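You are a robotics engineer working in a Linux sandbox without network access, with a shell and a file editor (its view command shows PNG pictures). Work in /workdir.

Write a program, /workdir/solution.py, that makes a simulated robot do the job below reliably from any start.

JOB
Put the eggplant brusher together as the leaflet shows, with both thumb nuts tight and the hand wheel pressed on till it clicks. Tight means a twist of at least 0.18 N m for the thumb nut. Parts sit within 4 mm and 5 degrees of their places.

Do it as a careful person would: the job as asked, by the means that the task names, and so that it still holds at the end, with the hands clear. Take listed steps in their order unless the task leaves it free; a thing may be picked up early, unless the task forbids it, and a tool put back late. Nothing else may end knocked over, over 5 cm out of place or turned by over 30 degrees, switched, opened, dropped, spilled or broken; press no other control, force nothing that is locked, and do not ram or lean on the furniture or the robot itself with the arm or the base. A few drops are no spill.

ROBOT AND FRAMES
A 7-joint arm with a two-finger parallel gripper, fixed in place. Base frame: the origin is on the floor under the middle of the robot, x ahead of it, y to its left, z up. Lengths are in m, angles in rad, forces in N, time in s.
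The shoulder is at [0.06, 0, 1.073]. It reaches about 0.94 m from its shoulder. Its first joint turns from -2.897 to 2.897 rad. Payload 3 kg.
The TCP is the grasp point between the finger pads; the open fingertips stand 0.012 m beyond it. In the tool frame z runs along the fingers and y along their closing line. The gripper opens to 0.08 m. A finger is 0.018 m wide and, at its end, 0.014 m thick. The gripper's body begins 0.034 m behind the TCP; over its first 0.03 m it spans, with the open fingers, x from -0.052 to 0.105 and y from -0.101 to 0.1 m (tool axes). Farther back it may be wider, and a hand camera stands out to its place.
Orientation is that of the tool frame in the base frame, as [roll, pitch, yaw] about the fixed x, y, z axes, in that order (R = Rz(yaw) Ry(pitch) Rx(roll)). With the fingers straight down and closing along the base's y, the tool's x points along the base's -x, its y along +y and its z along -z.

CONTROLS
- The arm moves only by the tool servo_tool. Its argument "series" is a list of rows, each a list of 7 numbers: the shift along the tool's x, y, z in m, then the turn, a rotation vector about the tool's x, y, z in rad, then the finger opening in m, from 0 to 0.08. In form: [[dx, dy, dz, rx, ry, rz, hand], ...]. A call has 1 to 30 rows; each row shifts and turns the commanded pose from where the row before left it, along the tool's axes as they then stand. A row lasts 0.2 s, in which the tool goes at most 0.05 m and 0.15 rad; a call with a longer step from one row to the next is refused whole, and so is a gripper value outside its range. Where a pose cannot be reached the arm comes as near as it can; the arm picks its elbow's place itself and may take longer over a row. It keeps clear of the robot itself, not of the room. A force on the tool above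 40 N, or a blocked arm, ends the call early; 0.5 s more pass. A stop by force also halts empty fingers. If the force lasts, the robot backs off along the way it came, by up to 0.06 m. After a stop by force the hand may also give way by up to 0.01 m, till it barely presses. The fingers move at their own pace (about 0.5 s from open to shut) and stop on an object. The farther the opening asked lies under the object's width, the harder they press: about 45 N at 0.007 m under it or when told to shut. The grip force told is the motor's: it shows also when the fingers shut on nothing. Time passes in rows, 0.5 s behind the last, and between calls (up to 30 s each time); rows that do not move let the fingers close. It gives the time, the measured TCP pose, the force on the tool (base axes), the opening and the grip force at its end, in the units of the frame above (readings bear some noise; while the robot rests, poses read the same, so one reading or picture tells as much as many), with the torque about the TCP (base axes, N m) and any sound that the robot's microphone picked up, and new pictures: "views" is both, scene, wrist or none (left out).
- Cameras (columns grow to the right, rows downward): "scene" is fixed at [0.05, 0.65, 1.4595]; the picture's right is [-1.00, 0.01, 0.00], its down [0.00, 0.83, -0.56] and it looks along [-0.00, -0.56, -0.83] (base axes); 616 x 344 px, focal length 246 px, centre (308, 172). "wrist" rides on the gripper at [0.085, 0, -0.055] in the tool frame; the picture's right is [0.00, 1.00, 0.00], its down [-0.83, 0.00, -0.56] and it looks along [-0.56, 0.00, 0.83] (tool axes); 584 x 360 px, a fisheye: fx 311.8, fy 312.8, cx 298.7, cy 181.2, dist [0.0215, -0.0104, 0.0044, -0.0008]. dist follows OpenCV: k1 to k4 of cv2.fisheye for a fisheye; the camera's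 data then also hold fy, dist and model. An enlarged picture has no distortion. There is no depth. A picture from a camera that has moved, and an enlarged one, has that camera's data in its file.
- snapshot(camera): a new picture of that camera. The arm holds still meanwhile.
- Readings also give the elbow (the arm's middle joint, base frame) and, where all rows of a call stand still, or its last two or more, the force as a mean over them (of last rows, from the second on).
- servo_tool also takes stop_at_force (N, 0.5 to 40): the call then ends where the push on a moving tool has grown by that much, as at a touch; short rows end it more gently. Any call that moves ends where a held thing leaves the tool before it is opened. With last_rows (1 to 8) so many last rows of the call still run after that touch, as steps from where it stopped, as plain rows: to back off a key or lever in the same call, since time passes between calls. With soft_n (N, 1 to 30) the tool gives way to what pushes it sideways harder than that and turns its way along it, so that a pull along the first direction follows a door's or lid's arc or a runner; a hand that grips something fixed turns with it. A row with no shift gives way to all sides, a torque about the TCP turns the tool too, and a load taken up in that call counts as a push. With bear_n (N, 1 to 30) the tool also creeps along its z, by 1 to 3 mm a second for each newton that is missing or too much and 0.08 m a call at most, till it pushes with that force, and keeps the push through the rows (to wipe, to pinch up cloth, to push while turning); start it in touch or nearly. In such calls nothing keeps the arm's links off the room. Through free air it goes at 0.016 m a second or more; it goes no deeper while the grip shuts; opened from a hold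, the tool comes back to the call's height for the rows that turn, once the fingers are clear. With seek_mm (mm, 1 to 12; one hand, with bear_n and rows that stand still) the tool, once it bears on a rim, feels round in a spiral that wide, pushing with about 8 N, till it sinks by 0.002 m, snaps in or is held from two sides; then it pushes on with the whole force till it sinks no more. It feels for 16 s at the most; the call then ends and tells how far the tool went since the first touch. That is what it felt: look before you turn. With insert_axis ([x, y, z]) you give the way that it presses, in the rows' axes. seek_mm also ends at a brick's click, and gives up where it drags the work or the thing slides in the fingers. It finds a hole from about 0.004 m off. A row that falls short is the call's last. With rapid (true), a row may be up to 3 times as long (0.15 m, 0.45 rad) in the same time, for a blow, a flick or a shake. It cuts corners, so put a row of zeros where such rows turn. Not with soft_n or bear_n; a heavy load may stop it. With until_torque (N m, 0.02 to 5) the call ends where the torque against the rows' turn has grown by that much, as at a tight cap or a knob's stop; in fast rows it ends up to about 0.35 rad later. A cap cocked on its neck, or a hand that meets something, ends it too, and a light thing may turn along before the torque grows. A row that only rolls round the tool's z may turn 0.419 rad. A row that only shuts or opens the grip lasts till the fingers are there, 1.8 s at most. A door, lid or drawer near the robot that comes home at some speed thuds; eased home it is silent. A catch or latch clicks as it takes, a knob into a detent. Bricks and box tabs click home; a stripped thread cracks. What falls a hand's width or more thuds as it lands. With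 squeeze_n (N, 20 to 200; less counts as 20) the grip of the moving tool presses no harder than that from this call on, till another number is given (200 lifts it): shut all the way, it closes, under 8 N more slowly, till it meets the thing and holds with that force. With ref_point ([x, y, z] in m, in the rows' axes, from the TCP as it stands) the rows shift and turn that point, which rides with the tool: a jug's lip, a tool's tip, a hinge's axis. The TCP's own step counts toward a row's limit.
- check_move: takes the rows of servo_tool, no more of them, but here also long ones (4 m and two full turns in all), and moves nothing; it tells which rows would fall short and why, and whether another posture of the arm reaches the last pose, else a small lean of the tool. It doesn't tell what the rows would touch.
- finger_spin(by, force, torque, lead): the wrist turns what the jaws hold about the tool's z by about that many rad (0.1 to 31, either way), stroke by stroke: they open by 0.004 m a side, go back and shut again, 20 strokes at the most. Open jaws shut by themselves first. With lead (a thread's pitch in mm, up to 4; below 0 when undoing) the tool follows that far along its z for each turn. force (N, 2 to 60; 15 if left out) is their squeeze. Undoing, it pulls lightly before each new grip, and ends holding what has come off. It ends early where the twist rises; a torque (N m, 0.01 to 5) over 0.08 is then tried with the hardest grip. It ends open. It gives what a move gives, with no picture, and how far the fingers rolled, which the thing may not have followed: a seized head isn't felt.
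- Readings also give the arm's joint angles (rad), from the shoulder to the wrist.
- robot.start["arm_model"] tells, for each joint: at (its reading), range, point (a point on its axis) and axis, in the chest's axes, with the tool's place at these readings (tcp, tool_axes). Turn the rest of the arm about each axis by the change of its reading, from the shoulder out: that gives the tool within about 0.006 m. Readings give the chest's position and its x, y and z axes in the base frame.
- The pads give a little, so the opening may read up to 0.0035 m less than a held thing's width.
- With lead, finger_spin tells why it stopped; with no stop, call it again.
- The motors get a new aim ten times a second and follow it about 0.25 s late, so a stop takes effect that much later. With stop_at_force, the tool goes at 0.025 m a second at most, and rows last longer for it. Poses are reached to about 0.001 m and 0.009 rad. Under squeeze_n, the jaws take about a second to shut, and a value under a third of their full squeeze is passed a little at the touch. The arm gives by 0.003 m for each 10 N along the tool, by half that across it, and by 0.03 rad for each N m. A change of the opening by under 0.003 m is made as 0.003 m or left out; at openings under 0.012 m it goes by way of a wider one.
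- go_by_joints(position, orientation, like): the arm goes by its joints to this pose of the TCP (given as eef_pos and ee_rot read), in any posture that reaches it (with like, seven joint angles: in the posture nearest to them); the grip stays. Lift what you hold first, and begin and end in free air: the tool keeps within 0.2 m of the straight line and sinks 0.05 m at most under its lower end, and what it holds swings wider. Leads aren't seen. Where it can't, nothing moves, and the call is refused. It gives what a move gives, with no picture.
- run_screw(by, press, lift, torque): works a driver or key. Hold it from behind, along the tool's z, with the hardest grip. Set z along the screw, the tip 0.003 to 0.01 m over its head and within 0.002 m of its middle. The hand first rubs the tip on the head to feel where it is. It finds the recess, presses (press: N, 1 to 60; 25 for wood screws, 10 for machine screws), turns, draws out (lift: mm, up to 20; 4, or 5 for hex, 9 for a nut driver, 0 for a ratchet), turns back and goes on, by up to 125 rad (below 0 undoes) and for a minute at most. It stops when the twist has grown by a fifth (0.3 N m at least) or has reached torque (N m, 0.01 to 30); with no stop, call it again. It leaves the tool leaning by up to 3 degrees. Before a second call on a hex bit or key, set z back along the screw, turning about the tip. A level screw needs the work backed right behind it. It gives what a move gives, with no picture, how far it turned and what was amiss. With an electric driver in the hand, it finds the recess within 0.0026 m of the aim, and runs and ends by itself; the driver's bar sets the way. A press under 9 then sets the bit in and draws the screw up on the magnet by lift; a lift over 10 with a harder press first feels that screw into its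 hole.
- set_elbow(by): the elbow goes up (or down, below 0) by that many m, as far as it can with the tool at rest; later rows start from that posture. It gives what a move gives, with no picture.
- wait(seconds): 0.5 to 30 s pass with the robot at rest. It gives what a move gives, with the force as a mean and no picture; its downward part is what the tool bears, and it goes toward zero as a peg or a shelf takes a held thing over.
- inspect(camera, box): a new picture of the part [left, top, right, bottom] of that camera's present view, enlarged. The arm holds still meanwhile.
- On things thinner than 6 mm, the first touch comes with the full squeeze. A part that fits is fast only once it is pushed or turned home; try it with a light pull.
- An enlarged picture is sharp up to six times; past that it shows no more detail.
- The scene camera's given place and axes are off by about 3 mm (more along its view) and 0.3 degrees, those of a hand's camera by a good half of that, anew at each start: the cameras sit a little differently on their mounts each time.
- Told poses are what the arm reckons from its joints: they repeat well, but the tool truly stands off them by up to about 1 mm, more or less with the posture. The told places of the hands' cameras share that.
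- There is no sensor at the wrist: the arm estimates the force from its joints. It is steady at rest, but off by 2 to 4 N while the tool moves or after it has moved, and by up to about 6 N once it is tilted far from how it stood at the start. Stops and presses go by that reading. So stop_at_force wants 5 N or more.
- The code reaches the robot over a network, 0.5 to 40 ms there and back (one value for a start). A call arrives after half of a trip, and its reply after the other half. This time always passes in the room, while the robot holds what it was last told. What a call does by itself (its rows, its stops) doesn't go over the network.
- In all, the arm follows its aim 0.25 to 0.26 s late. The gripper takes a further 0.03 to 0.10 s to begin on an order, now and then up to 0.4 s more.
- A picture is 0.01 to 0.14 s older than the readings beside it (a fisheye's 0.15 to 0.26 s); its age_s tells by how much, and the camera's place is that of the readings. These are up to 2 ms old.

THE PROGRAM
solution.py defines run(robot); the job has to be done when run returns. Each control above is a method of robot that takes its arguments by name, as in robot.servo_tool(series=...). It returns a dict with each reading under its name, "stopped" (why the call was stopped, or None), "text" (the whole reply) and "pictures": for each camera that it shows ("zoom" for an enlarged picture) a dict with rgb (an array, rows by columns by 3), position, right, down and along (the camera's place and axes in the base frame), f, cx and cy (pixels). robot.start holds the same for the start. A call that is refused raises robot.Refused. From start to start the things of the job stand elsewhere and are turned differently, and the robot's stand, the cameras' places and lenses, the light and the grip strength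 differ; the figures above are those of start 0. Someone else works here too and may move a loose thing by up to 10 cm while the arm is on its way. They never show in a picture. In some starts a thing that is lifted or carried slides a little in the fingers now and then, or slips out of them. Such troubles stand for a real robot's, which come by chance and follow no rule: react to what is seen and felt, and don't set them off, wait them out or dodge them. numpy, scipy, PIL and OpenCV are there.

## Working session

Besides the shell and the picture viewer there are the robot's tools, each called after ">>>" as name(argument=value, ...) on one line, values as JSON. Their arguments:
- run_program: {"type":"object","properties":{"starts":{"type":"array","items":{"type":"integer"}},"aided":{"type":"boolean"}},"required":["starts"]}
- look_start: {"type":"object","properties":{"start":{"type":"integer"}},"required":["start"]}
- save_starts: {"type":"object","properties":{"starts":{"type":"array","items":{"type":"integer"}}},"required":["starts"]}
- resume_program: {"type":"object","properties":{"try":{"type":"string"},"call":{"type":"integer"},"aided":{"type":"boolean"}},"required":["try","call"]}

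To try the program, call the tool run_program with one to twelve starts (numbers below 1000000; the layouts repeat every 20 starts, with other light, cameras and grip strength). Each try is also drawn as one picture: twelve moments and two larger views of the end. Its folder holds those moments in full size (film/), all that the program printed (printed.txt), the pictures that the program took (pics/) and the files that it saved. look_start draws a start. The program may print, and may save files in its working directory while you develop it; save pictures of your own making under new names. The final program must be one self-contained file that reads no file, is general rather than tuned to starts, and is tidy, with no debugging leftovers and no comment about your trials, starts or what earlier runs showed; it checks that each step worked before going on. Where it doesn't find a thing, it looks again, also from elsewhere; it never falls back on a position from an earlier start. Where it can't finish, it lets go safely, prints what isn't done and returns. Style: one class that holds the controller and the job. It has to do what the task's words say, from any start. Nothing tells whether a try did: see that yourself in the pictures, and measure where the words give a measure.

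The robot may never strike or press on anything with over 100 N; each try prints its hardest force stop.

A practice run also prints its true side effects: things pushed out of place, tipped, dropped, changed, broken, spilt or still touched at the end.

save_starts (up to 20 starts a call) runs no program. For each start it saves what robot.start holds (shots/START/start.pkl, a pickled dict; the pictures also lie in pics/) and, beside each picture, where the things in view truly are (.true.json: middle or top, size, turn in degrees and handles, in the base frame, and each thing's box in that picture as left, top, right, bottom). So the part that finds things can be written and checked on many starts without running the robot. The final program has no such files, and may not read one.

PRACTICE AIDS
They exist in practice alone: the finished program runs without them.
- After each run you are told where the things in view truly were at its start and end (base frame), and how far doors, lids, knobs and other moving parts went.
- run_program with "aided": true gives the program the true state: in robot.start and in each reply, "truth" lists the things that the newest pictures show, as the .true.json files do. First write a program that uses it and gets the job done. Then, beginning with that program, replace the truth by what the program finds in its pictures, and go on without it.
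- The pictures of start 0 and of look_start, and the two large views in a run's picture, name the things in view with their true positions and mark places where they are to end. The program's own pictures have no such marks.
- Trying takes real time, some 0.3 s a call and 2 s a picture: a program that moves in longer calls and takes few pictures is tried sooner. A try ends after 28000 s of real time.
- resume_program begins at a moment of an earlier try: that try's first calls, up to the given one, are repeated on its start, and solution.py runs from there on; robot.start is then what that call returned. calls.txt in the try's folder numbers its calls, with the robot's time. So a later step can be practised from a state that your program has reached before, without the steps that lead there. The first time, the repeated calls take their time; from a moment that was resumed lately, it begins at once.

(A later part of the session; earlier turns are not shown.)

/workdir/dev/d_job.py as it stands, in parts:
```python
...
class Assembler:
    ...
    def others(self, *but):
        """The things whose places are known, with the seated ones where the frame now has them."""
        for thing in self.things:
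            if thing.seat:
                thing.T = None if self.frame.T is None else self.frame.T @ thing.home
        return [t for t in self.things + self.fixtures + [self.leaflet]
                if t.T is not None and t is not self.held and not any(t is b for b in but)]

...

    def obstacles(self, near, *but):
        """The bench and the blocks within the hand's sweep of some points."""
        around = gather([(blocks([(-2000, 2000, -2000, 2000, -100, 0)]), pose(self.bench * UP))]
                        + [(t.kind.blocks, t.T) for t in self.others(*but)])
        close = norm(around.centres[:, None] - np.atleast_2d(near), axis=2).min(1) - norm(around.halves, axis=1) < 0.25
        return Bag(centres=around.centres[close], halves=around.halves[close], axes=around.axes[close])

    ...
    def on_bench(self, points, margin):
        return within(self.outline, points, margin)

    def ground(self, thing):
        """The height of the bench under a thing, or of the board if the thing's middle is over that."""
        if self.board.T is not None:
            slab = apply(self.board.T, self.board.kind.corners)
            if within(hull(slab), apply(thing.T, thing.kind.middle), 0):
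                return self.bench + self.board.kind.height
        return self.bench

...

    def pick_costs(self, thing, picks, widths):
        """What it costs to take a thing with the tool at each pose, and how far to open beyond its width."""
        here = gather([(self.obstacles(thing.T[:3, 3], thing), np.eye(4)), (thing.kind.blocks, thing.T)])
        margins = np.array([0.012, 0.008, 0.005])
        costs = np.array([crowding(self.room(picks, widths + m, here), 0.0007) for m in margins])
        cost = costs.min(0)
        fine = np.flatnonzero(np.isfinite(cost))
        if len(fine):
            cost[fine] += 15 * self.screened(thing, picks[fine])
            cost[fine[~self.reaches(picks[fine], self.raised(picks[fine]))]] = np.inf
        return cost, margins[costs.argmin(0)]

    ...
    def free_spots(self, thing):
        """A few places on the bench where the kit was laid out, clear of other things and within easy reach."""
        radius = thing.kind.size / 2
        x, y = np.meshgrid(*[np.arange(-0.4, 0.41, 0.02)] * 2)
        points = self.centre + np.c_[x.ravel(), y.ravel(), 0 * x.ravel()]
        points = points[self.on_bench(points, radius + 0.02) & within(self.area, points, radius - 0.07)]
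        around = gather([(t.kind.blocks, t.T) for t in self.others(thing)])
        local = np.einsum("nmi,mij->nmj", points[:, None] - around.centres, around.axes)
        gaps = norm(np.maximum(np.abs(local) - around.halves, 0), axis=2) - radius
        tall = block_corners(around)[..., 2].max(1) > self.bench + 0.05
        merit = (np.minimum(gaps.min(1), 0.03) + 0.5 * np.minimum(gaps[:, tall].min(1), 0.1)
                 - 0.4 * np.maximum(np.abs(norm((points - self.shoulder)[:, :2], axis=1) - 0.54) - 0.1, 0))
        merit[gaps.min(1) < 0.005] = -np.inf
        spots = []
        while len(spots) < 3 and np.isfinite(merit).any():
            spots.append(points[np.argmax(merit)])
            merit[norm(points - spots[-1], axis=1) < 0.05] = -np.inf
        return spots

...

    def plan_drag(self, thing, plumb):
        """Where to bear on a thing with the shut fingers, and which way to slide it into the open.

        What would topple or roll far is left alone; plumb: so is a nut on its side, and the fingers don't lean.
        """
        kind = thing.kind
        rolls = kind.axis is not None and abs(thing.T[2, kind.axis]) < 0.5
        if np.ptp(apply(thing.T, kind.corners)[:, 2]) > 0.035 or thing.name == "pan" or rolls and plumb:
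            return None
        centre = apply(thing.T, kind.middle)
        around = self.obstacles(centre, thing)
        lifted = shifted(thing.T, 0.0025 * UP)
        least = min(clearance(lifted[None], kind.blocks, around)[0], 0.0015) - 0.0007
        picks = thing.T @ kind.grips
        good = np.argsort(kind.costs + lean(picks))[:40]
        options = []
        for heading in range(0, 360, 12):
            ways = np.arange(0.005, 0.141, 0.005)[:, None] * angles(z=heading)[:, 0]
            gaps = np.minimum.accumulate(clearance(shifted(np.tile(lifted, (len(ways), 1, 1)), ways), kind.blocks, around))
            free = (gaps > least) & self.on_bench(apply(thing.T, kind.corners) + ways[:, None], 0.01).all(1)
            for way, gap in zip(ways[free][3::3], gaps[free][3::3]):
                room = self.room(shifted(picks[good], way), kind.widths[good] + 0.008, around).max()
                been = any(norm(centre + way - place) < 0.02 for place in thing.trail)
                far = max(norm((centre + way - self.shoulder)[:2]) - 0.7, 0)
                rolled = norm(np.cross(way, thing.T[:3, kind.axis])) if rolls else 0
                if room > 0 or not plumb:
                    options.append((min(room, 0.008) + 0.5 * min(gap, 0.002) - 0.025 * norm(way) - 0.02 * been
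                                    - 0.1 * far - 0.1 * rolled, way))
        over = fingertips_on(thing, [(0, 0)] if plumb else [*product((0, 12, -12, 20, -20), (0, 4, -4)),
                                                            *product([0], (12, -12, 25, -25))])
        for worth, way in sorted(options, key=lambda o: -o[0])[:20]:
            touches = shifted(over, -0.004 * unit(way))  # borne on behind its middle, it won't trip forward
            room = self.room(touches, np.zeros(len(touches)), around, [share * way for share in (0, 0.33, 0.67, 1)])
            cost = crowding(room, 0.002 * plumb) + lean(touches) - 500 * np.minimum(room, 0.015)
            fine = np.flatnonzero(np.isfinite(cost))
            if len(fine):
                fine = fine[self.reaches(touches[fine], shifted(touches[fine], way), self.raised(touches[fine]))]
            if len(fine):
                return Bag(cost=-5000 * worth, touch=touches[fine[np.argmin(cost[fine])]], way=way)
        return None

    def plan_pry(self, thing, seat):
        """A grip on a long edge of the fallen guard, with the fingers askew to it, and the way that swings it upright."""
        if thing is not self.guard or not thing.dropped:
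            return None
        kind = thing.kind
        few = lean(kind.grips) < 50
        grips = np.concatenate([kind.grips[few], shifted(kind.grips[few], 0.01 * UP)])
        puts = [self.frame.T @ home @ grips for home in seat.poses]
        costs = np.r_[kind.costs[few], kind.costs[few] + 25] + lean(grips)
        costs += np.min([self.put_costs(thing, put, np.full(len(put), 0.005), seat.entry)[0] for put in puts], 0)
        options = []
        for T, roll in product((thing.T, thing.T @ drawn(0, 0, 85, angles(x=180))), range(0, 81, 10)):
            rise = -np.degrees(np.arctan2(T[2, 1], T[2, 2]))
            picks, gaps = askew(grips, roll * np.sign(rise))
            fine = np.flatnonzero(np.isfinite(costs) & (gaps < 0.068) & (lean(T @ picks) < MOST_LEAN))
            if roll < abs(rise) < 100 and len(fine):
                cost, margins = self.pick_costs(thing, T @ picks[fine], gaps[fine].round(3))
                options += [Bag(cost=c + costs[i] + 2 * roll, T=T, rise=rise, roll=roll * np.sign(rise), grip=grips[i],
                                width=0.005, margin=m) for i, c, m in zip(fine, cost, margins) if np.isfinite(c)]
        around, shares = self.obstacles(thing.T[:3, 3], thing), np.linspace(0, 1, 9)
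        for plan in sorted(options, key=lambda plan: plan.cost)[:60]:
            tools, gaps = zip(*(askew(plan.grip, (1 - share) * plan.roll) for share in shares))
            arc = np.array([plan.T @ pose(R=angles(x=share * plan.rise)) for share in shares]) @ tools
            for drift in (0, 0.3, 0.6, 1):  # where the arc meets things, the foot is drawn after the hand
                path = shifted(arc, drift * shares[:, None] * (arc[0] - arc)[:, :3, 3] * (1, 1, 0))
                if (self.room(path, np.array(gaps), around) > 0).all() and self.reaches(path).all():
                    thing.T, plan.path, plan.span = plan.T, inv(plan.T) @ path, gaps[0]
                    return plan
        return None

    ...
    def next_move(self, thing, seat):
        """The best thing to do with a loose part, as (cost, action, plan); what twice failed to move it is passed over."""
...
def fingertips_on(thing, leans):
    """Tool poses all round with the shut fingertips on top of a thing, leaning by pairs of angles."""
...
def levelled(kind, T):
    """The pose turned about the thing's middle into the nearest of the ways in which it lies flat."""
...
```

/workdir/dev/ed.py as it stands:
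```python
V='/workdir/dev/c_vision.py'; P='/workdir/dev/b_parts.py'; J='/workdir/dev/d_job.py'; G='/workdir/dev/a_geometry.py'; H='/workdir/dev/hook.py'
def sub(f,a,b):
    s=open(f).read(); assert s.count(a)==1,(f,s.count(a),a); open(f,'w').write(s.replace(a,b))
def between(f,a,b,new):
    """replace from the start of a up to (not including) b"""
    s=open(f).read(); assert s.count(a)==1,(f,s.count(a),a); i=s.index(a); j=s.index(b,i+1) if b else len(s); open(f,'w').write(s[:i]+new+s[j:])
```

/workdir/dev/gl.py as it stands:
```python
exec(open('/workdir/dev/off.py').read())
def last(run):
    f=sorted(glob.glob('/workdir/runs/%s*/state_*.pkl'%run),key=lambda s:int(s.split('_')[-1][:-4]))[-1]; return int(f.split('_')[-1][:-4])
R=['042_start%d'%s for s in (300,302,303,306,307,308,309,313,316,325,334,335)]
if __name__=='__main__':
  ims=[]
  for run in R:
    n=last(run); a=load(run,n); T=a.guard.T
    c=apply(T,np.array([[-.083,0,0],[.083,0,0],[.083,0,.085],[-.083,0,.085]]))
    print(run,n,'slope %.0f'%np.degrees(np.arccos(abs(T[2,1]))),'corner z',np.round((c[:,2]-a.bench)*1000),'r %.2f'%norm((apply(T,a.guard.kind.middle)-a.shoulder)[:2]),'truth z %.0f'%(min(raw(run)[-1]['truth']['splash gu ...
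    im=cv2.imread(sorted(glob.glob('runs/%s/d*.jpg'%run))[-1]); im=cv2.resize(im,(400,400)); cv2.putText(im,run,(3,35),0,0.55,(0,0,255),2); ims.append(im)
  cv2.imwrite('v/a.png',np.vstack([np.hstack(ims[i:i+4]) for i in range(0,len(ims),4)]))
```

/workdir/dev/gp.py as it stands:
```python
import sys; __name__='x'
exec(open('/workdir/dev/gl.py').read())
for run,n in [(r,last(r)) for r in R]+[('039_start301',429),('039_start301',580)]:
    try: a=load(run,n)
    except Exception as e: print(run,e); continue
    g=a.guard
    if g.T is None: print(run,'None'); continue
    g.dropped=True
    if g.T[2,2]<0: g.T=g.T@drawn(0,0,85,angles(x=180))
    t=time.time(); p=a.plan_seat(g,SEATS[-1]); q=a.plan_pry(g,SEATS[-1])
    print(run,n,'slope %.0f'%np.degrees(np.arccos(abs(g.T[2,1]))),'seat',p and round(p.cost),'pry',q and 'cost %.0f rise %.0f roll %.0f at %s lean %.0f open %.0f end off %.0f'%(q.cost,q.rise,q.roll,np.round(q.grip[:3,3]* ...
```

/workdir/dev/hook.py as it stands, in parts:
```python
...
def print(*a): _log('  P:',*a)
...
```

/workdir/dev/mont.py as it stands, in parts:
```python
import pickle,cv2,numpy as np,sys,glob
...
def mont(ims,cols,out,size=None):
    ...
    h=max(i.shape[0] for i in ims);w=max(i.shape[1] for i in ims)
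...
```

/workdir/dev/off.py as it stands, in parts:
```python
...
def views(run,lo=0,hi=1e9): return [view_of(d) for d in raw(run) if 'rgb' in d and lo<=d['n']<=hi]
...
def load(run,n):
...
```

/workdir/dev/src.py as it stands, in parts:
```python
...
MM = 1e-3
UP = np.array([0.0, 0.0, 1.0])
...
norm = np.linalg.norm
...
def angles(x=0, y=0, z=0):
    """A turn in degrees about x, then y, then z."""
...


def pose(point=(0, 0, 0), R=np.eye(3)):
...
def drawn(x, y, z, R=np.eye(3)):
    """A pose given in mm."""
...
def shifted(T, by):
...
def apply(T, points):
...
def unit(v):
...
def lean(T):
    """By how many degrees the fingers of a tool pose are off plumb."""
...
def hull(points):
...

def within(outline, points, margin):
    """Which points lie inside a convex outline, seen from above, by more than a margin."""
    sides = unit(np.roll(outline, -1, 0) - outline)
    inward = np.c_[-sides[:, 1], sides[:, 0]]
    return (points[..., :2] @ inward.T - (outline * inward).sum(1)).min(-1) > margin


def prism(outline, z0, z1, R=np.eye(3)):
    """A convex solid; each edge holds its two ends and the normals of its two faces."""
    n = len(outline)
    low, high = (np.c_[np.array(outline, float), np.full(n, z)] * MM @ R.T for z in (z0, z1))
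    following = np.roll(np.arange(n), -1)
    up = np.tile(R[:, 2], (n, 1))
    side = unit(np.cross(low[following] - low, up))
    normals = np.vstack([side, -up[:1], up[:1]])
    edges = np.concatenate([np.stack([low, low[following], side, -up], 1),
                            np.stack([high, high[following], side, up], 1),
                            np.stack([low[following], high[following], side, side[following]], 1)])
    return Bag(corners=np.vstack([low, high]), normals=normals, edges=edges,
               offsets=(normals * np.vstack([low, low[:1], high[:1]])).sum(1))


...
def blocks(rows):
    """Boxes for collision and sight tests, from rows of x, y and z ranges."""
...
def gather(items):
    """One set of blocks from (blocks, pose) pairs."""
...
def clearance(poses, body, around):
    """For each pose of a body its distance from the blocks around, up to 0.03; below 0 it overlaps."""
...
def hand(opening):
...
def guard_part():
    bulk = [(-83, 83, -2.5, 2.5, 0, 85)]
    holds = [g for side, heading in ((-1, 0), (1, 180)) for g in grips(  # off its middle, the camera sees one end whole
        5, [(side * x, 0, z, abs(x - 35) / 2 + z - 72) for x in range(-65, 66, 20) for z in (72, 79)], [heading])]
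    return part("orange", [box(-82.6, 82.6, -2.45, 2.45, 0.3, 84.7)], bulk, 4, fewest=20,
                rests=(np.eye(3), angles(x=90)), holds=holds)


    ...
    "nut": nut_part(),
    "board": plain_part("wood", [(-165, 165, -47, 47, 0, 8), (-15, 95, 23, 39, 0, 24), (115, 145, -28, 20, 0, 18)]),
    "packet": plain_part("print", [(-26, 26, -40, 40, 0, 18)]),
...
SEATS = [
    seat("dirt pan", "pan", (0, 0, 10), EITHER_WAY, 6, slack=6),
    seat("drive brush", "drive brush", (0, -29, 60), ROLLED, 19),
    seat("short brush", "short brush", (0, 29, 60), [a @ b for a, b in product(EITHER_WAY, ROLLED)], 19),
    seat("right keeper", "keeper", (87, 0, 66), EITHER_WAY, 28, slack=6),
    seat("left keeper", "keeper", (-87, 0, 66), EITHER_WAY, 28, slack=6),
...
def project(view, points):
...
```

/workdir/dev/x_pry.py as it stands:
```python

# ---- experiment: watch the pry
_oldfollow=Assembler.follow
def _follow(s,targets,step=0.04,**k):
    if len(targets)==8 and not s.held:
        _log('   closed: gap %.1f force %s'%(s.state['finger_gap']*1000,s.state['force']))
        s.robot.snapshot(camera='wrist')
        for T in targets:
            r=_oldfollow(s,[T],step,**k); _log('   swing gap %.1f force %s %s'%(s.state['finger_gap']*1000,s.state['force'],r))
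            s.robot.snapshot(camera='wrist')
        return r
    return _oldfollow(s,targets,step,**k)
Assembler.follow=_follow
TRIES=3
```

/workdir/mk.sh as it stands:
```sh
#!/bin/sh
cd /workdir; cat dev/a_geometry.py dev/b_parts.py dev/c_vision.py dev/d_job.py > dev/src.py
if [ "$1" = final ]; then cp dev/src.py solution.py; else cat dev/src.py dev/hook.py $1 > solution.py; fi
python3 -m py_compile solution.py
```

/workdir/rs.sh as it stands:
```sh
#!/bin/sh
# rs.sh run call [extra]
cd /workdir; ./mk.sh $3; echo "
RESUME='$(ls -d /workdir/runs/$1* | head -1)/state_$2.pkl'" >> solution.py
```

View /workdir/v/a.png

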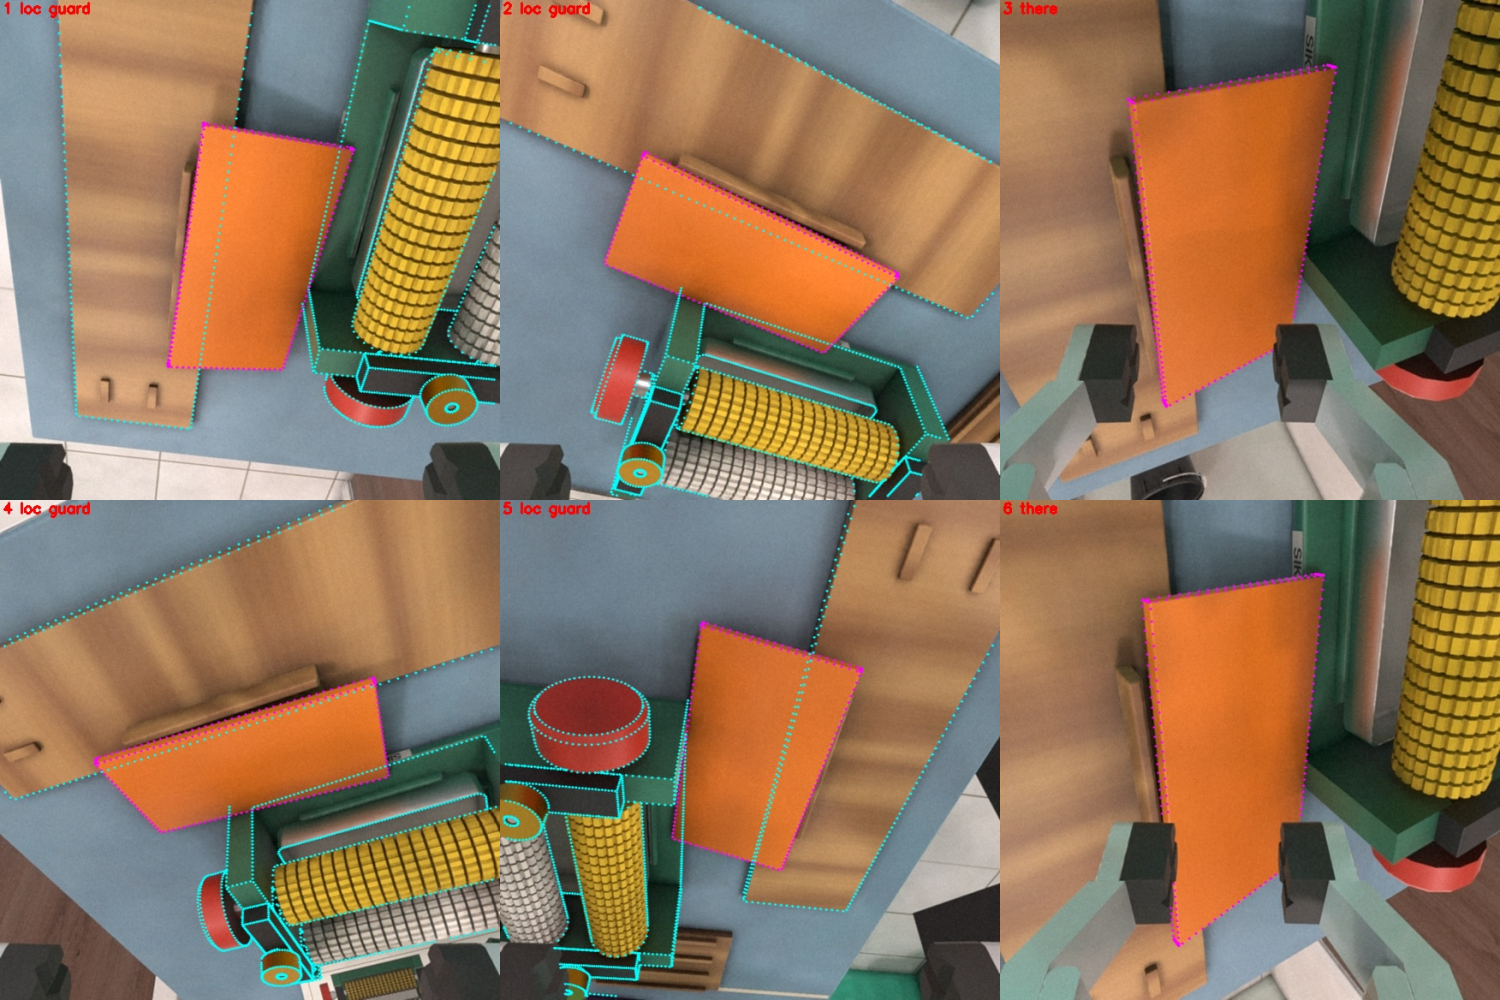

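```bash
cd /workdir && export OMP_NUM_THREADS=1 && cat > dev/hb.py <<'E'
import sys; __name__='x'
exec(open('/workdir/dev/gl.py').read())
ims=[]
for run in ['042_start300','042_start307','042_start316','042_start325','042_start334','042_start306']:
    a=load(run,last(run)); vs=views(run)[-2:]; B=a.board.T
    for v in vs:
        x,y=np.meshgrid(np.arange(-0.18,0.18,0.0005),np.arange(0.06,-0.05,-0.0005)); P=apply(B,np.dstack([x,y,0*x+0.024]))
        im=np.ascontiguousarray(cv2.remap(v.rgb,project(v,P).astype(np.float32),None,cv2.INTER_LINEAR)[:,:,::-1])
        for gx in range(-150,151,50): cv2.line(im,(gx*2+360,0),(gx*2+360,12),(0,0,255),1); cv2.putText(im,str(gx),(gx*2+350,24),0,0.4,(0,0,255))
        cv2.rectangle(im,(360-110,120-78),(360+110,120-46),(255,255,0)); cv2.putText(im,run,(3,210),0,0.55,(0,0,255),2); ims.append(im)
cv2.imwrite('v/a.png',np.vstack([np.hstack(ims[i:i+2]) for i in range(0,len(ims),2)]))
E
python3 dev/hb.py
```

```text
(no output)
```

View /workdir/v/a.png

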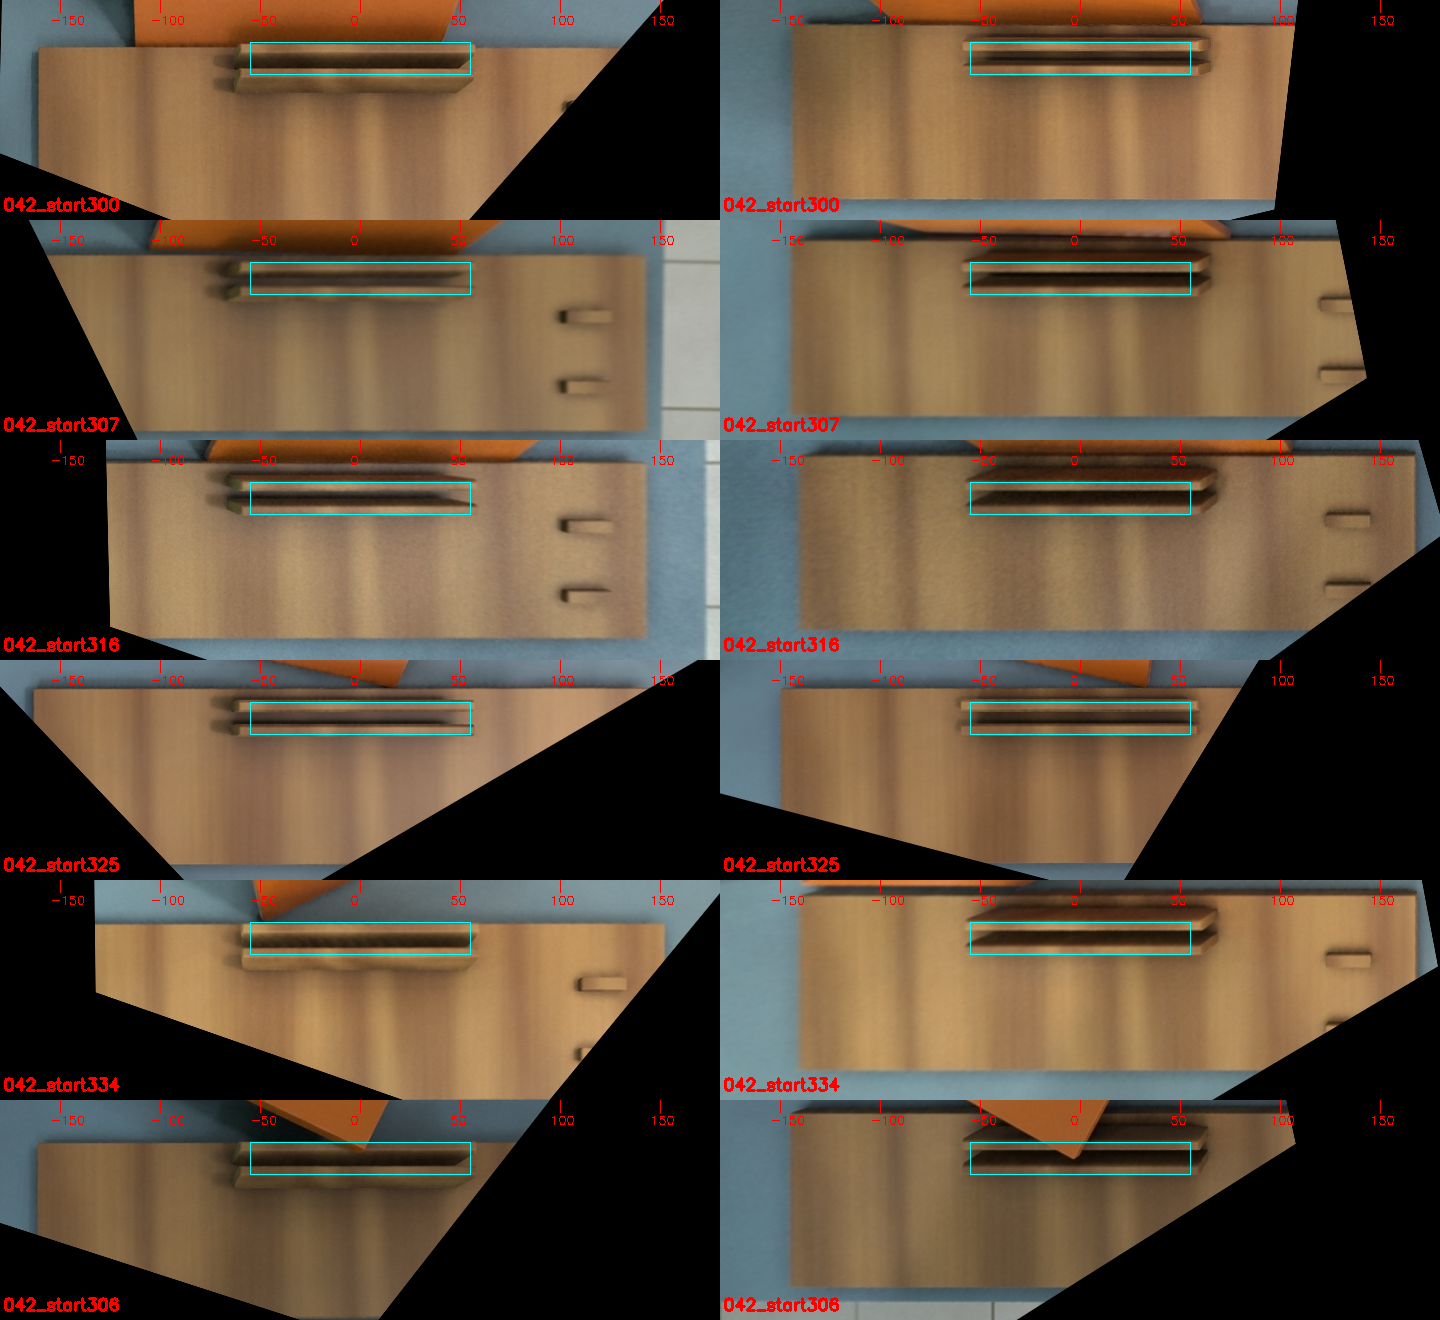

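```bash
cd /workdir && export OMP_NUM_THREADS=1 && python3 - <<'E'
exec(open('/workdir/dev/ed.py').read())
sub(P,"(-15, 95, 23, 39, 0, 24)","(-59, 59, 23, 39, 0, 24)")
sub(J,'''        few = lean(kind.grips) < 50
        grips = np.concatenate([kind.grips[few], shifted(kind.grips[few], 0.01 * UP)])
''','''        few = lean(kind.grips) < 50
        grips = np.concatenate([kind.grips[few], shifted(kind.grips[few], (0.01 * UP))])
''')
sub(J,"shifted(kind.grips[few], (0.01 * UP))","shifted(kind.grips[few], 0.01 * UP)")
sub(P,"for x in range(-65, 66, 20) for z in (72, 79)]","for x in (*range(-65, 66, 20), 75, -75) for z in (72, 79)]")
E
sed -i 's/q.opening\*1000/q.span*1000/; s/lean(q.path\[0\])/lean(q.T@q.path[0])/; s/(q.path\[-1\]-q.T@/(q.T@q.path[-1]-q.T@/' dev/gp.py; python3 dev/gp.py; ./rs.sh 042_start302 405 dev/x_pry.py
```

```text
042_start300 391 slope 46 seat None pry None 9.9s
042_start302 405 slope 11 seat None pry cost 178 rise 79 roll 50 at [75.  0. 89.] lean 30 open 19 end off 0 8.3s
042_start303 562 slope 16 seat None pry cost 175 rise 74 roll 50 at [-55.   0.  89.] lean 25 open 19 end off 0 10.8s
042_start306 500 slope 6 seat None pry cost 173 rise 85 roll 60 at [35.  0. 89.] lean 25 open 26 end off 0 11.8s
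042_start307 416 slope 66 seat 68 pry cost 54 rise -24 roll -0 at [-75.   0.  79.] lean 28 open 5 end off 0 7.2s
042_start308 503 slope 90 seat 20 pry cost 15 rise 0 roll 0 at [-35.   0.  72.] lean 15 open 5 end off 0 3.6s
042_start309 423 slope 30 seat None pry cost 40 rise 60 roll 20 at [35.  0. 72.] lean 40 open 14 end off 0 9.9s
042_start313 431 slope 25 seat None pry cost 98 rise -85 roll -40 at [15.  0. 72.] lean 50 open 28 end off 0 9.1s
042_start316 451 slope 47 seat None pry cost 52 rise -43 roll -10 at [-55.   0.  79.] lean 36 open 9 end off 0 10.8s
042_start325 438 slope 23 seat None pry None 12.4s
042_start334 499 slope 71 seat 29 pry cost 17 rise -19 roll -0 at [-55.   0.  79.] lean 19 open 5 end off 0 6.7s
042_start335 483 slope 0 seat None pry None 11.1s
039_start301 None
039_start301 [Errno 2] No such file or directory: '/workdir/runs/039_start301/state_580.pkl'
```

>>> resume_program(try="042_start302", call=405, aided=true)

```text
start 302: the program ran to its end; ended at 977 s after 62 calls; force stops 0; side effects: none; picture: runs/044_start302/film.png
truly, at the start (base frame, m): brusher frame middle [0.538, 0.329, 0.791], turned -42.0 degrees; dirt pan middle [0.682, 0.2, 0.751], turned 22.0 degrees; drive brush middle [0.335, 0.477, 0.769], turned -45.0 degrees; short brush middle [0.372, 0.418, 0.769], turned -45.0 degrees; bearing keeper middle [0.258, 0.328, 0.75], turned -133.0 degrees; bearing keeper middle [0.464, 0.247, 0.75], turned -130.0 degrees; splash guard middle [0.499, 0.16, 0.79], turned -45.0 degrees; thumb nut middle [0.355, 0.151, 0.748], turned 43.0 degrees; thumb nut middle [0.585, 0.006, 0.748], turned 81.0 degrees; hand wheel middle [0.551, 0.059, 0.775], turned -135.0 degrees; seed packet middle [0.185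, 0.473, 0.749], turned -41.0 degrees; roller rest middle [0.347, 0.442, 0.747], turned -45.0 degrees; seed packet middle [0.276, 0.565, 0.749], turned -48.0 degrees; brown mailer right inner wall middle [0.141, 0.552, 0.741], turned to -0.0 degrees (shut 90.0, open 0.0); brown mailer right wall top middle [0.117, 0.576, 0.741], turned to -0.0 degrees (shut 90.0, open 0.0); brown mailer right outer wall middle [0.093, 0.6, 0.741], turned to -0.0 degrees (shut 90.0, open 0.0)
truly, at the end (base frame, m): brusher frame middle [0.537, 0.329, 0.791], turned -42.0 degrees; dirt pan middle [0.538, 0.329, 0.761], turned 138.0 degrees; drive brush middle [0.529, 0.298, 0.801], turned -132.0 degrees; short brush middle [0.557, 0.35, 0.801], turned 48.0 degrees; bearing keeper middle [0.602, 0.271, 0.817], turned 138.0 degrees; bearing keeper middle [0.472, 0.387, 0.817], turned 138.0 degrees; splash guard middle [0.577, 0.374, 0.812], turned -42.0 degrees; thumb nut middle [0.473, 0.387, 0.835], turned -165.0 degrees; thumb nut middle [0.602, 0.27, 0.835], turned 87.0 degrees; hand wheel middle [0.604, 0.229, 0.801], turned -132.0 degrees; brusher leaflet middle [0.654, 0.581, 0.873], turned -38.0 degrees; roller rest middle [0.347, 0.442, 0.747], turned -45.0 degrees; fittings board middle [0.462, 0.153, 0.752], turned -45.0 degrees; seed packet middle [0.276, 0.565, 0.749], turned -48.0 degrees
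truly, parts that move: brown mailer right inner wall turns from 90 (shut) to 0 (open) degrees: -0 at the start, -0 to -0 on the way, -0 at the end; brown mailer right wall top turns from 90 (shut) to 0 (open) degrees: -0 at the start, -0 to -0 on the way, -0 at the end; brown mailer right outer wall turns from 90 (shut) to 0 (open) degrees: -0 at the start, -0 to -0 on the way, -0 at the end
```

```bash
cd /workdir && tail -n +17 runs/044_start302/log.txt | cut -c1-200
```

```text
--- splash guard try 0 at #405
locate #405-412 1.2s guard tilt 101.4 z 27.9 err [-0.8 -0.3 -1.4] d2
plan_seat #412-412 0.0s guard none
plan_pry #412-412 7.3s cost 178 rise 79 roll 50 at [75.  0. 89.] lean 30 span 19
  still_there #415-417 0.1s [-0.1 -0.1 -1.0 | 0.1 0.1 0.1]q0.85 f0.95 seen 0.84 d3
   closed: gap 16.6 force [-1.3, 0.8, 6.6]
   swing gap 13.6 force [0.3, 1.9, 8.2] None
   swing gap 11.2 force [1.8, 0.8, 5.7] None
   swing gap 9.2 force [-0.2, 0.6, 6.5] None
   swing gap 7.6 force [1.6, 0.6, 4.8] None
   swing gap 4.4 force [0.9, 0.6, 0.4] None
   swing gap 4.4 force [1.5, 1.9, 0.5] None
   swing gap 4.4 force [0.6, -1.0, -1.6] None
   swing gap 4.4 force [0.6, -2.4, -1.4] None
  check_hold #437-439 0.3s REF gap 4.4 [-0.3 0.5 -0.1 | 0.5 -0.3 0.2] q0.80 d4
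pick #412-440 0.6s 
  sight_frame #443-443 0.2s [0.3 0.2 -0.0 | -0.0 0.0 0.2]q0.82 f0.76 seen 0.78 d5
  check_hold #443-445 0.3s firm gap 4.4 [0.1 0.1 0.1 | 0.0 0.5 -0.1] q0.99 d6
  check_hold #447-449 0.3s firm gap 4.4 [0.1 0.1 0.2 | 0.1 0.1 -0.0] q0.99 d7
  check_hold #452-454 0.3s firm gap 4.4 [0.0 -0.0 0.0 | 0.1 0.0 0.1] q0.94 d8
  check_hold #455-457 0.2s firm gap 4.4 [0.0 0.0 0.0 | -0.1 -0.0 0.1] q0.98 d9
slot_in #450-457 0.5s short -1.2
  sight_frame #467-467 0.3s [0.0 -0.6 -0.1 | -0.0 0.0 -0.0]q0.75 f0.69 seen 1.83 d10
confirm #460-467 0.8s splash guard [2.1 0.3 -1.1 | 0.2 -1.6 0.1] q0.85 f0.68 seen 1.24 d12
  P: The splash guard is in place.
  P: The brusher is assembled.
calls 467 cpu 11
```

```bash
cd /workdir && export OMP_NUM_THREADS=1 && python3 - <<'E'
exec(open('/workdir/dev/ed.py').read())
sub(J,'''        few = lean(kind.grips) < 50
        grips = np.concatenate([kind.grips[few], shifted(kind.grips[few], 0.01 * UP)])
''','''        few, backs = (lean(kind.grips) < 50) & (kind.grips[:, 2, 3] > 0.075), (-7, 0, 5, 10, 13)
        grips = np.concatenate([drawn(0, 0, back) @ kind.grips[few] for back in backs])
''')
sub(J,"costs = np.r_[kind.costs[few], kind.costs[few] + 25] + lean(grips)","costs = np.concatenate([kind.costs[few] + 3 * back for back in backs]) + lean(grips)")
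E
python3 dev/gp.py; ./rs.sh 042_start306 500 dev/x_pry.py
```

```text
042_start300 391 slope 46 seat None pry None 11.9s
042_start302 405 slope 11 seat None pry cost 182 rise 79 roll 50 at [75.  0. 92.] lean 30 open 15 end off 0 12.1s
042_start303 562 slope 16 seat None pry cost 164 rise 74 roll 40 at [-55.   0.  92.] lean 34 open 12 end off 0 12.4s
042_start306 500 slope 6 seat None pry cost 177 rise 85 roll 60 at [-15.   0.  84.] lean 25 open 33 end off 0 14.6s
042_start307 416 slope 66 seat 68 pry cost 42 rise -24 roll -0 at [-75.   0.  72.] lean 28 open 5 end off 0 9.7s
042_start308 503 slope 90 seat 20 pry cost 1 rise 0 roll 0 at [-35.   0.  72.] lean 15 open 5 end off 0 6.2s
042_start309 423 slope 30 seat None pry cost 26 rise 60 roll 20 at [35.  0. 72.] lean 40 open 14 end off 0 12.1s
042_start313 431 slope 25 seat None pry cost 84 rise -85 roll -40 at [15.  0. 72.] lean 50 open 28 end off 0 12.2s
042_start316 451 slope 47 seat None pry cost 46 rise -43 roll -10 at [-55.   0.  72.] lean 43 open 10 end off 0 11.7s
042_start325 438 slope 23 seat None pry None 14.6s
042_start334 499 slope 71 seat 29 pry cost 4 rise -19 roll -0 at [-55.   0.  72.] lean 19 open 5 end off 0 7.0s
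042_start335 483 slope 0 seat None pry None 12.5s
039_start301 None
039_start301 [Errno 2] No such file or directory: '/workdir/runs/039_start301/state_580.pkl'
```

>>> resume_program(try="042_start306", call=500, aided=true)

```text
start 306: the program ran to its end; ended at 1232 s after 62 calls; force stops 0; side effects: none; picture: runs/045_start306/film.png
truly, at the start (base frame, m): brusher frame middle [0.434, -0.549, 0.791], turned -134.0 degrees; dirt pan middle [0.278, -0.684, 0.751], turned -49.0 degrees; drive brush middle [0.536, -0.355, 0.769], turned -136.0 degrees; short brush middle [0.476, -0.391, 0.769], turned -136.0 degrees; bearing keeper middle [0.228, -0.386, 0.758], turned 141.0 degrees; bearing keeper middle [0.536, -0.271, 0.75], turned -135.0 degrees; splash guard middle [0.205, -0.486, 0.79], turned -135.0 degrees; thumb nut middle [0.406, -0.252, 0.748], turned 129.0 degrees; thumb nut middle [0.22, -0.554, 0.748], turned 31.0 degrees; hand wheel middle [0.104, -0.538, 0.775], turned 135.0 degrees; fittings board middle [0.199, -0.449, 0.752], turned -135.0 degrees
truly, at the end (base frame, m): brusher frame middle [0.434, -0.548, 0.791], turned -134.0 degrees; dirt pan middle [0.434, -0.547, 0.761], turned -134.0 degrees; drive brush middle [0.404, -0.539, 0.801], turned 136.0 degrees; short brush middle [0.456, -0.569, 0.801], turned -44.0 degrees; bearing keeper middle [0.495, -0.486, 0.817], turned -134.0 degrees; bearing keeper middle [0.373, -0.611, 0.817], turned -134.0 degrees; splash guard middle [0.478, -0.589, 0.812], turned 46.0 degrees; thumb nut middle [0.374, -0.611, 0.835], turned -173.0 degrees; thumb nut middle [0.495, -0.486, 0.835], turned 51.0 degrees; hand wheel middle [0.333, -0.611, 0.801],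 turned 136.0 degrees; brusher leaflet middle [0.572, -0.696, 0.873], turned -132.0 degrees; roller rest middle [0.5, -0.367, 0.747], turned -136.0 degrees; fittings board middle [0.199, -0.449, 0.752], turned -135.0 degrees; seed packet middle [0.636, -0.277, 0.749], turned -138.0 degrees
truly, parts that move: brown mailer right inner wall turns from 90 (shut) to 0 (open) degrees: -0 at the start, -0 to -0 on the way, -0 at the end; brown mailer right wall top turns from 90 (shut) to 0 (open) degrees: -0 at the start, -0 to -0 on the way, -0 at the end; brown mailer right outer wall turns from 90 (shut) to 0 (open) degrees: -0 at the start, -0 to -0 on the way, -0 at the end; brown mailer right front ear turns from 90 (shut) to 0 (open) degrees: -0 at the start, -0 to -0 on the way, -0 at the end
```

```bash
cd /workdir && tail -n +17 runs/045_start306/log.txt | cut -c1-200
```

```text
--- splash guard try 0 at #500
locate #500-507 5.3s guard tilt 95.5 z 22.4 err [-0.3  0.6 -1.5] d2
plan_seat #507-507 0.0s guard none
plan_pry #507-507 13.6s cost 173 rise 85 roll 60 at [-15.   0.  84.] lean 25 span 33
  still_there #510-512 0.1s [0.2 0.0 -0.4 | 0.1 -0.0 -0.1]q0.75 f0.93 seen 0.98 d3
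   closed: gap 20.6 force [-4.0, 2.9, 10.5]
   swing gap 15.3 force [0.2, -1.6, 10.0] None
   swing gap 12.3 force [1.0, -4.0, 9.5] None
   swing gap 9.0 force [-0.2, -1.0, 9.4] None
   swing gap 4.3 force [-0.7, -1.6, 5.0] None
   swing gap 4.3 force [0.4, -0.5, -1.9] None
   swing gap 4.3 force [0.2, -0.7, -2.0] None
   swing gap 4.3 force [0.2, -0.2, -2.0] None
   swing gap 4.3 force [0.2, -0.1, -2.3] None
  check_hold #532-534 0.3s REF gap 4.3 [0.4 0.5 1.0 | 0.3 -2.2 -0.0] q0.86 d4
pick #507-535 0.6s 
  sight_frame #538-538 0.1s [0.4 0.3 0.1 | -0.0 -0.0 -0.1]q0.82 f0.73 seen 0.89 d5
  check_hold #538-540 0.3s firm gap 4.3 [0.1 0.1 0.0 | -0.0 -0.1 -0.1] q0.91 d6
  check_hold #542-544 0.3s firm gap 4.3 [0.4 -0.0 0.1 | -0.0 0.0 -0.1] q0.83 d7
  check_hold #547-549 0.3s firm gap 4.3 [0.2 0.3 0.1 | -0.2 0.1 0.1] q0.91 d8
  check_hold #550-552 0.3s firm gap 4.3 [-0.3 -0.3 -0.1 | 0.1 0.3 -0.1] q0.92 d9
slot_in #545-552 0.5s short 0.2
  sight_frame #562-562 0.3s [0.0 -0.8 -0.1 | 0.0 0.0 0.0]q0.75 f0.64 seen 1.83 d10
confirm #555-562 0.7s splash guard [-0.4 -0.5 -1.0 | -0.1 -1.2 0.0] q0.89 f0.60 seen 1.33 d12
  P: The splash guard is in place.
  P: The brusher is assembled.
calls 562 cpu 23
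```

```bash
cd /workdir && export OMP_NUM_THREADS=1 && grep -n 'within(' dev/[a-d]_*.py dev/sim*.py dev/off.py; python3 - <<'E'
exec(open('/workdir/dev/ed.py').read())
between(G,'def within(outline','def prism','''def inset(outline, points):
    """How far points lie inside a convex outline, seen from above."""
    sides = unit(np.roll(outline, -1, 0) - outline)
    inward = np.c_[-sides[:, 1], sides[:, 0]]
    return (points[..., :2] @ inward.T - (outline * inward).sum(1)).min(-1)


''')
sub(J,"return within(self.outline, points, margin)","return inset(self.outline, points) > margin")
sub(J,"if within(hull(slab), apply(thing.T, thing.kind.middle), 0):","if inset(hull(slab), apply(thing.T, thing.kind.middle)) > 0:")
sub(J,"within(self.area, points, radius - 0.07)]","(inset(self.area, points) > radius - 0.07)]")
sub(J,'''    def obstacles(self, near, *but):
        """The bench and the blocks within the hand's sweep of some points."""
        around = gather([(blocks([(-2000, 2000, -2000, 2000, -100, 0)]), pose(self.bench * UP))]
                        + [(t.kind.blocks, t.T) for t in self.others(*but)])
''','''    def obstacles(self, near, *but, dip=0):
        """The bench and the blocks within the hand's sweep of some points; dip: mm of room under the bench's edge."""
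        bench = [(blocks([(-2000, 2000, -2000, 2000, -100, -dip)]), pose(self.bench * UP))]
        if dip:
            middle, (length, width), yaw = cv2.minAreaRect(self.outline * 1000)
            top = blocks([(-length / 2 - 6, length / 2 + 6, -width / 2 - 6, width / 2 + 6, -100, 0)])
            bench.append((top, drawn(*middle, self.bench / MM, angles(z=yaw))))
        around = gather(bench + [(t.kind.blocks, t.T) for t in self.others(*but)])
''')
sub(J,'''    def pick_costs(self, thing, picks, widths):''','''    def pick_costs(self, thing, picks, widths, dip=0):''')
sub(J,"here = gather([(self.obstacles(thing.T[:3, 3], thing), np.eye(4))","here = gather([(self.obstacles(thing.T[:3, 3], thing, dip=dip), np.eye(4))")
sub(J,"self.pick_costs(thing, T @ picks[fine], gaps[fine].round(3))","self.pick_costs(thing, T @ picks[fine], gaps[fine].round(3), dip=20)")
sub(J,"around, shares = self.obstacles(thing.T[:3, 3], thing), np.linspace(0, 1, 9)","around, shares = self.obstacles(thing.T[:3, 3], thing, dip=20), np.linspace(0, 1, 9)")
between(J,'    def plan_drag(self','        over = fingertips_on(thing, [(0, 0)] if plumb','''    def plan_drag(self, thing, plumb):
        """Where to bear on a thing with the shut fingers, and which way to slide it to where it can be gripped.

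        That is the open bench, or for the fallen guard the bench's edge. What would topple or roll far is left alone;
        plumb: so is a nut on its side, and the fingers don't lean.
        """
        kind, plate = thing.kind, thing is self.guard and thing.dropped
        corners, centre = apply(thing.T, kind.corners), apply(thing.T, kind.middle)
        rolls = kind.axis is not None and abs(thing.T[2, kind.axis]) < 0.5
        if np.ptp(corners[:, 2]) > (0.075 if plate else 0.035) or thing.name == "pan" or rolls and plumb:
            return None
        lengths = np.arange(0.005, 0.301 if plate else 0.141, 0.005)[:, None]
        around = self.obstacles(centre + lengths[-1] / 2 * np.r_[np.eye(3), -np.eye(3)] * plate, thing)
        lifted = shifted(thing.T, 0.0025 * UP)
        least = min(clearance(lifted[None], kind.blocks, around)[0], 0.0015) - 0.0007
        picks = thing.T @ kind.grips
        good = np.argsort(kind.costs + lean(picks))[:40]
        borne = centre + (0.4 if plate else 1) * (corners - centre)  # what has to stay on the bench
        options = []
        for heading in range(0, 360, 3 if plate else 12):
            ways = lengths * angles(z=heading)[:, 0]
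            gaps = np.minimum.accumulate(clearance(shifted(np.tile(lifted, (len(ways), 1, 1)), ways), kind.blocks, around))
            free = (gaps > least) & self.on_bench(borne + ways[:, None], 0.01 * (not plate)).all(1)
            for way, gap in zip(ways[free][3::3], gaps[free][3::3]):
                room = (-0.04 - inset(self.outline, corners + way).min() if plate else
                        self.room(shifted(picks[good], way), kind.widths[good] + 0.008, around).max())
                been = any(norm(centre + way - place) < 0.02 for place in thing.trail)
                far = max(norm((centre + way - self.shoulder)[:2]) - 0.7, 0)
                rolled = norm(np.cross(way, thing.T[:3, kind.axis])) if rolls else 0
                if room > 0 or not plumb:
                    options.append((min(room, 0.008) + 0.5 * min(gap, 0.002) - 0.025 * norm(way) - 0.02 * been
                                    - 0.1 * far - 0.1 * rolled, way))
''')
E
cat > dev/gq.py <<'E'
import sys; __name__='x'
exec(open('/workdir/dev/gl.py').read())
ims=[]
for run,n in [(r,last(r)) for r in R if r[-3:] in('300','325','335')]+[('039_start301',573)]:
    a=load(run,n); g=a.guard; g.dropped=True; extra=[]
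    for i in range(4):
        t=time.time(); _,act,q=a.next_move(g,SEATS[-1]); print(run,'slope %.0f'%np.degrees(np.arccos(abs(g.T[2,1]))),act and act.__name__,end=' ')
        extra.append((g.kind.blocks,g.T,(0,140,255)))
        if not q: print(); break
        if act.__name__=='drag':
            print(np.round(q.way*1000),'lean %.0f %.1fs'%(lean(q.touch),time.time()-t)); g.trail.append(apply(g.T,g.kind.middle)); g.T=shifted(g.T,q.way)
            L=levelled(g.kind,g.T); L=shifted(L,(a.bench-apply(L,g.kind.corners)[:,2].min())*UP)
            if clearance(shifted(L,.002*UP)[None],g.kind.blocks,a.obstacles(L[:3,3],g))[0]>0: g.T=L
        elif act.__name__=='fetch':
            print('roll',q.roll,np.round(q.grip[:3,3]*1000),'lean %.0f'%lean(g.T@q.path[0]),'%.1fs'%(time.time()-t)); extra.append((hand(q.span),g.T@q.path[0],(0,0,255))); break
        else: print(); break
    ims.append(top(a,extra,500))
cv2.imwrite('v/a.png',np.vstack([np.hstack(ims[i:i+2]) for i in range(0,len(ims),2)]))
E
python3 dev/gq.py
```

```text
dev/a_geometry.py:77:def within(outline, points, margin):
dev/d_job.py:278:        return within(self.outline, points, margin)
dev/d_job.py:284:            if within(hull(slab), apply(thing.T, thing.kind.middle), 0):
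dev/d_job.py:575:        points = points[self.on_bench(points, radius + 0.02) & within(self.area, points, radius - 0.07)]
042_start300 slope 46 drag [ 33. -37.   0.] lean 0 14.9s
042_start300 slope 90 fetch Traceback (most recent call last):
  File "/workdir/dev/gq.py", line 15, in <module>
    print('roll',q.roll,np.round(q.grip[:3,3]*1000),'lean %.0f'%lean(g.T@q.path[0]),'%.1fs'%(time.time()-t)); extra.append((hand(q.span),g.T@q.path[0],(0,0,255))); break
                 ^^^^^^
AttributeError: 'types.SimpleNamespace' object has no attribute 'roll'
```

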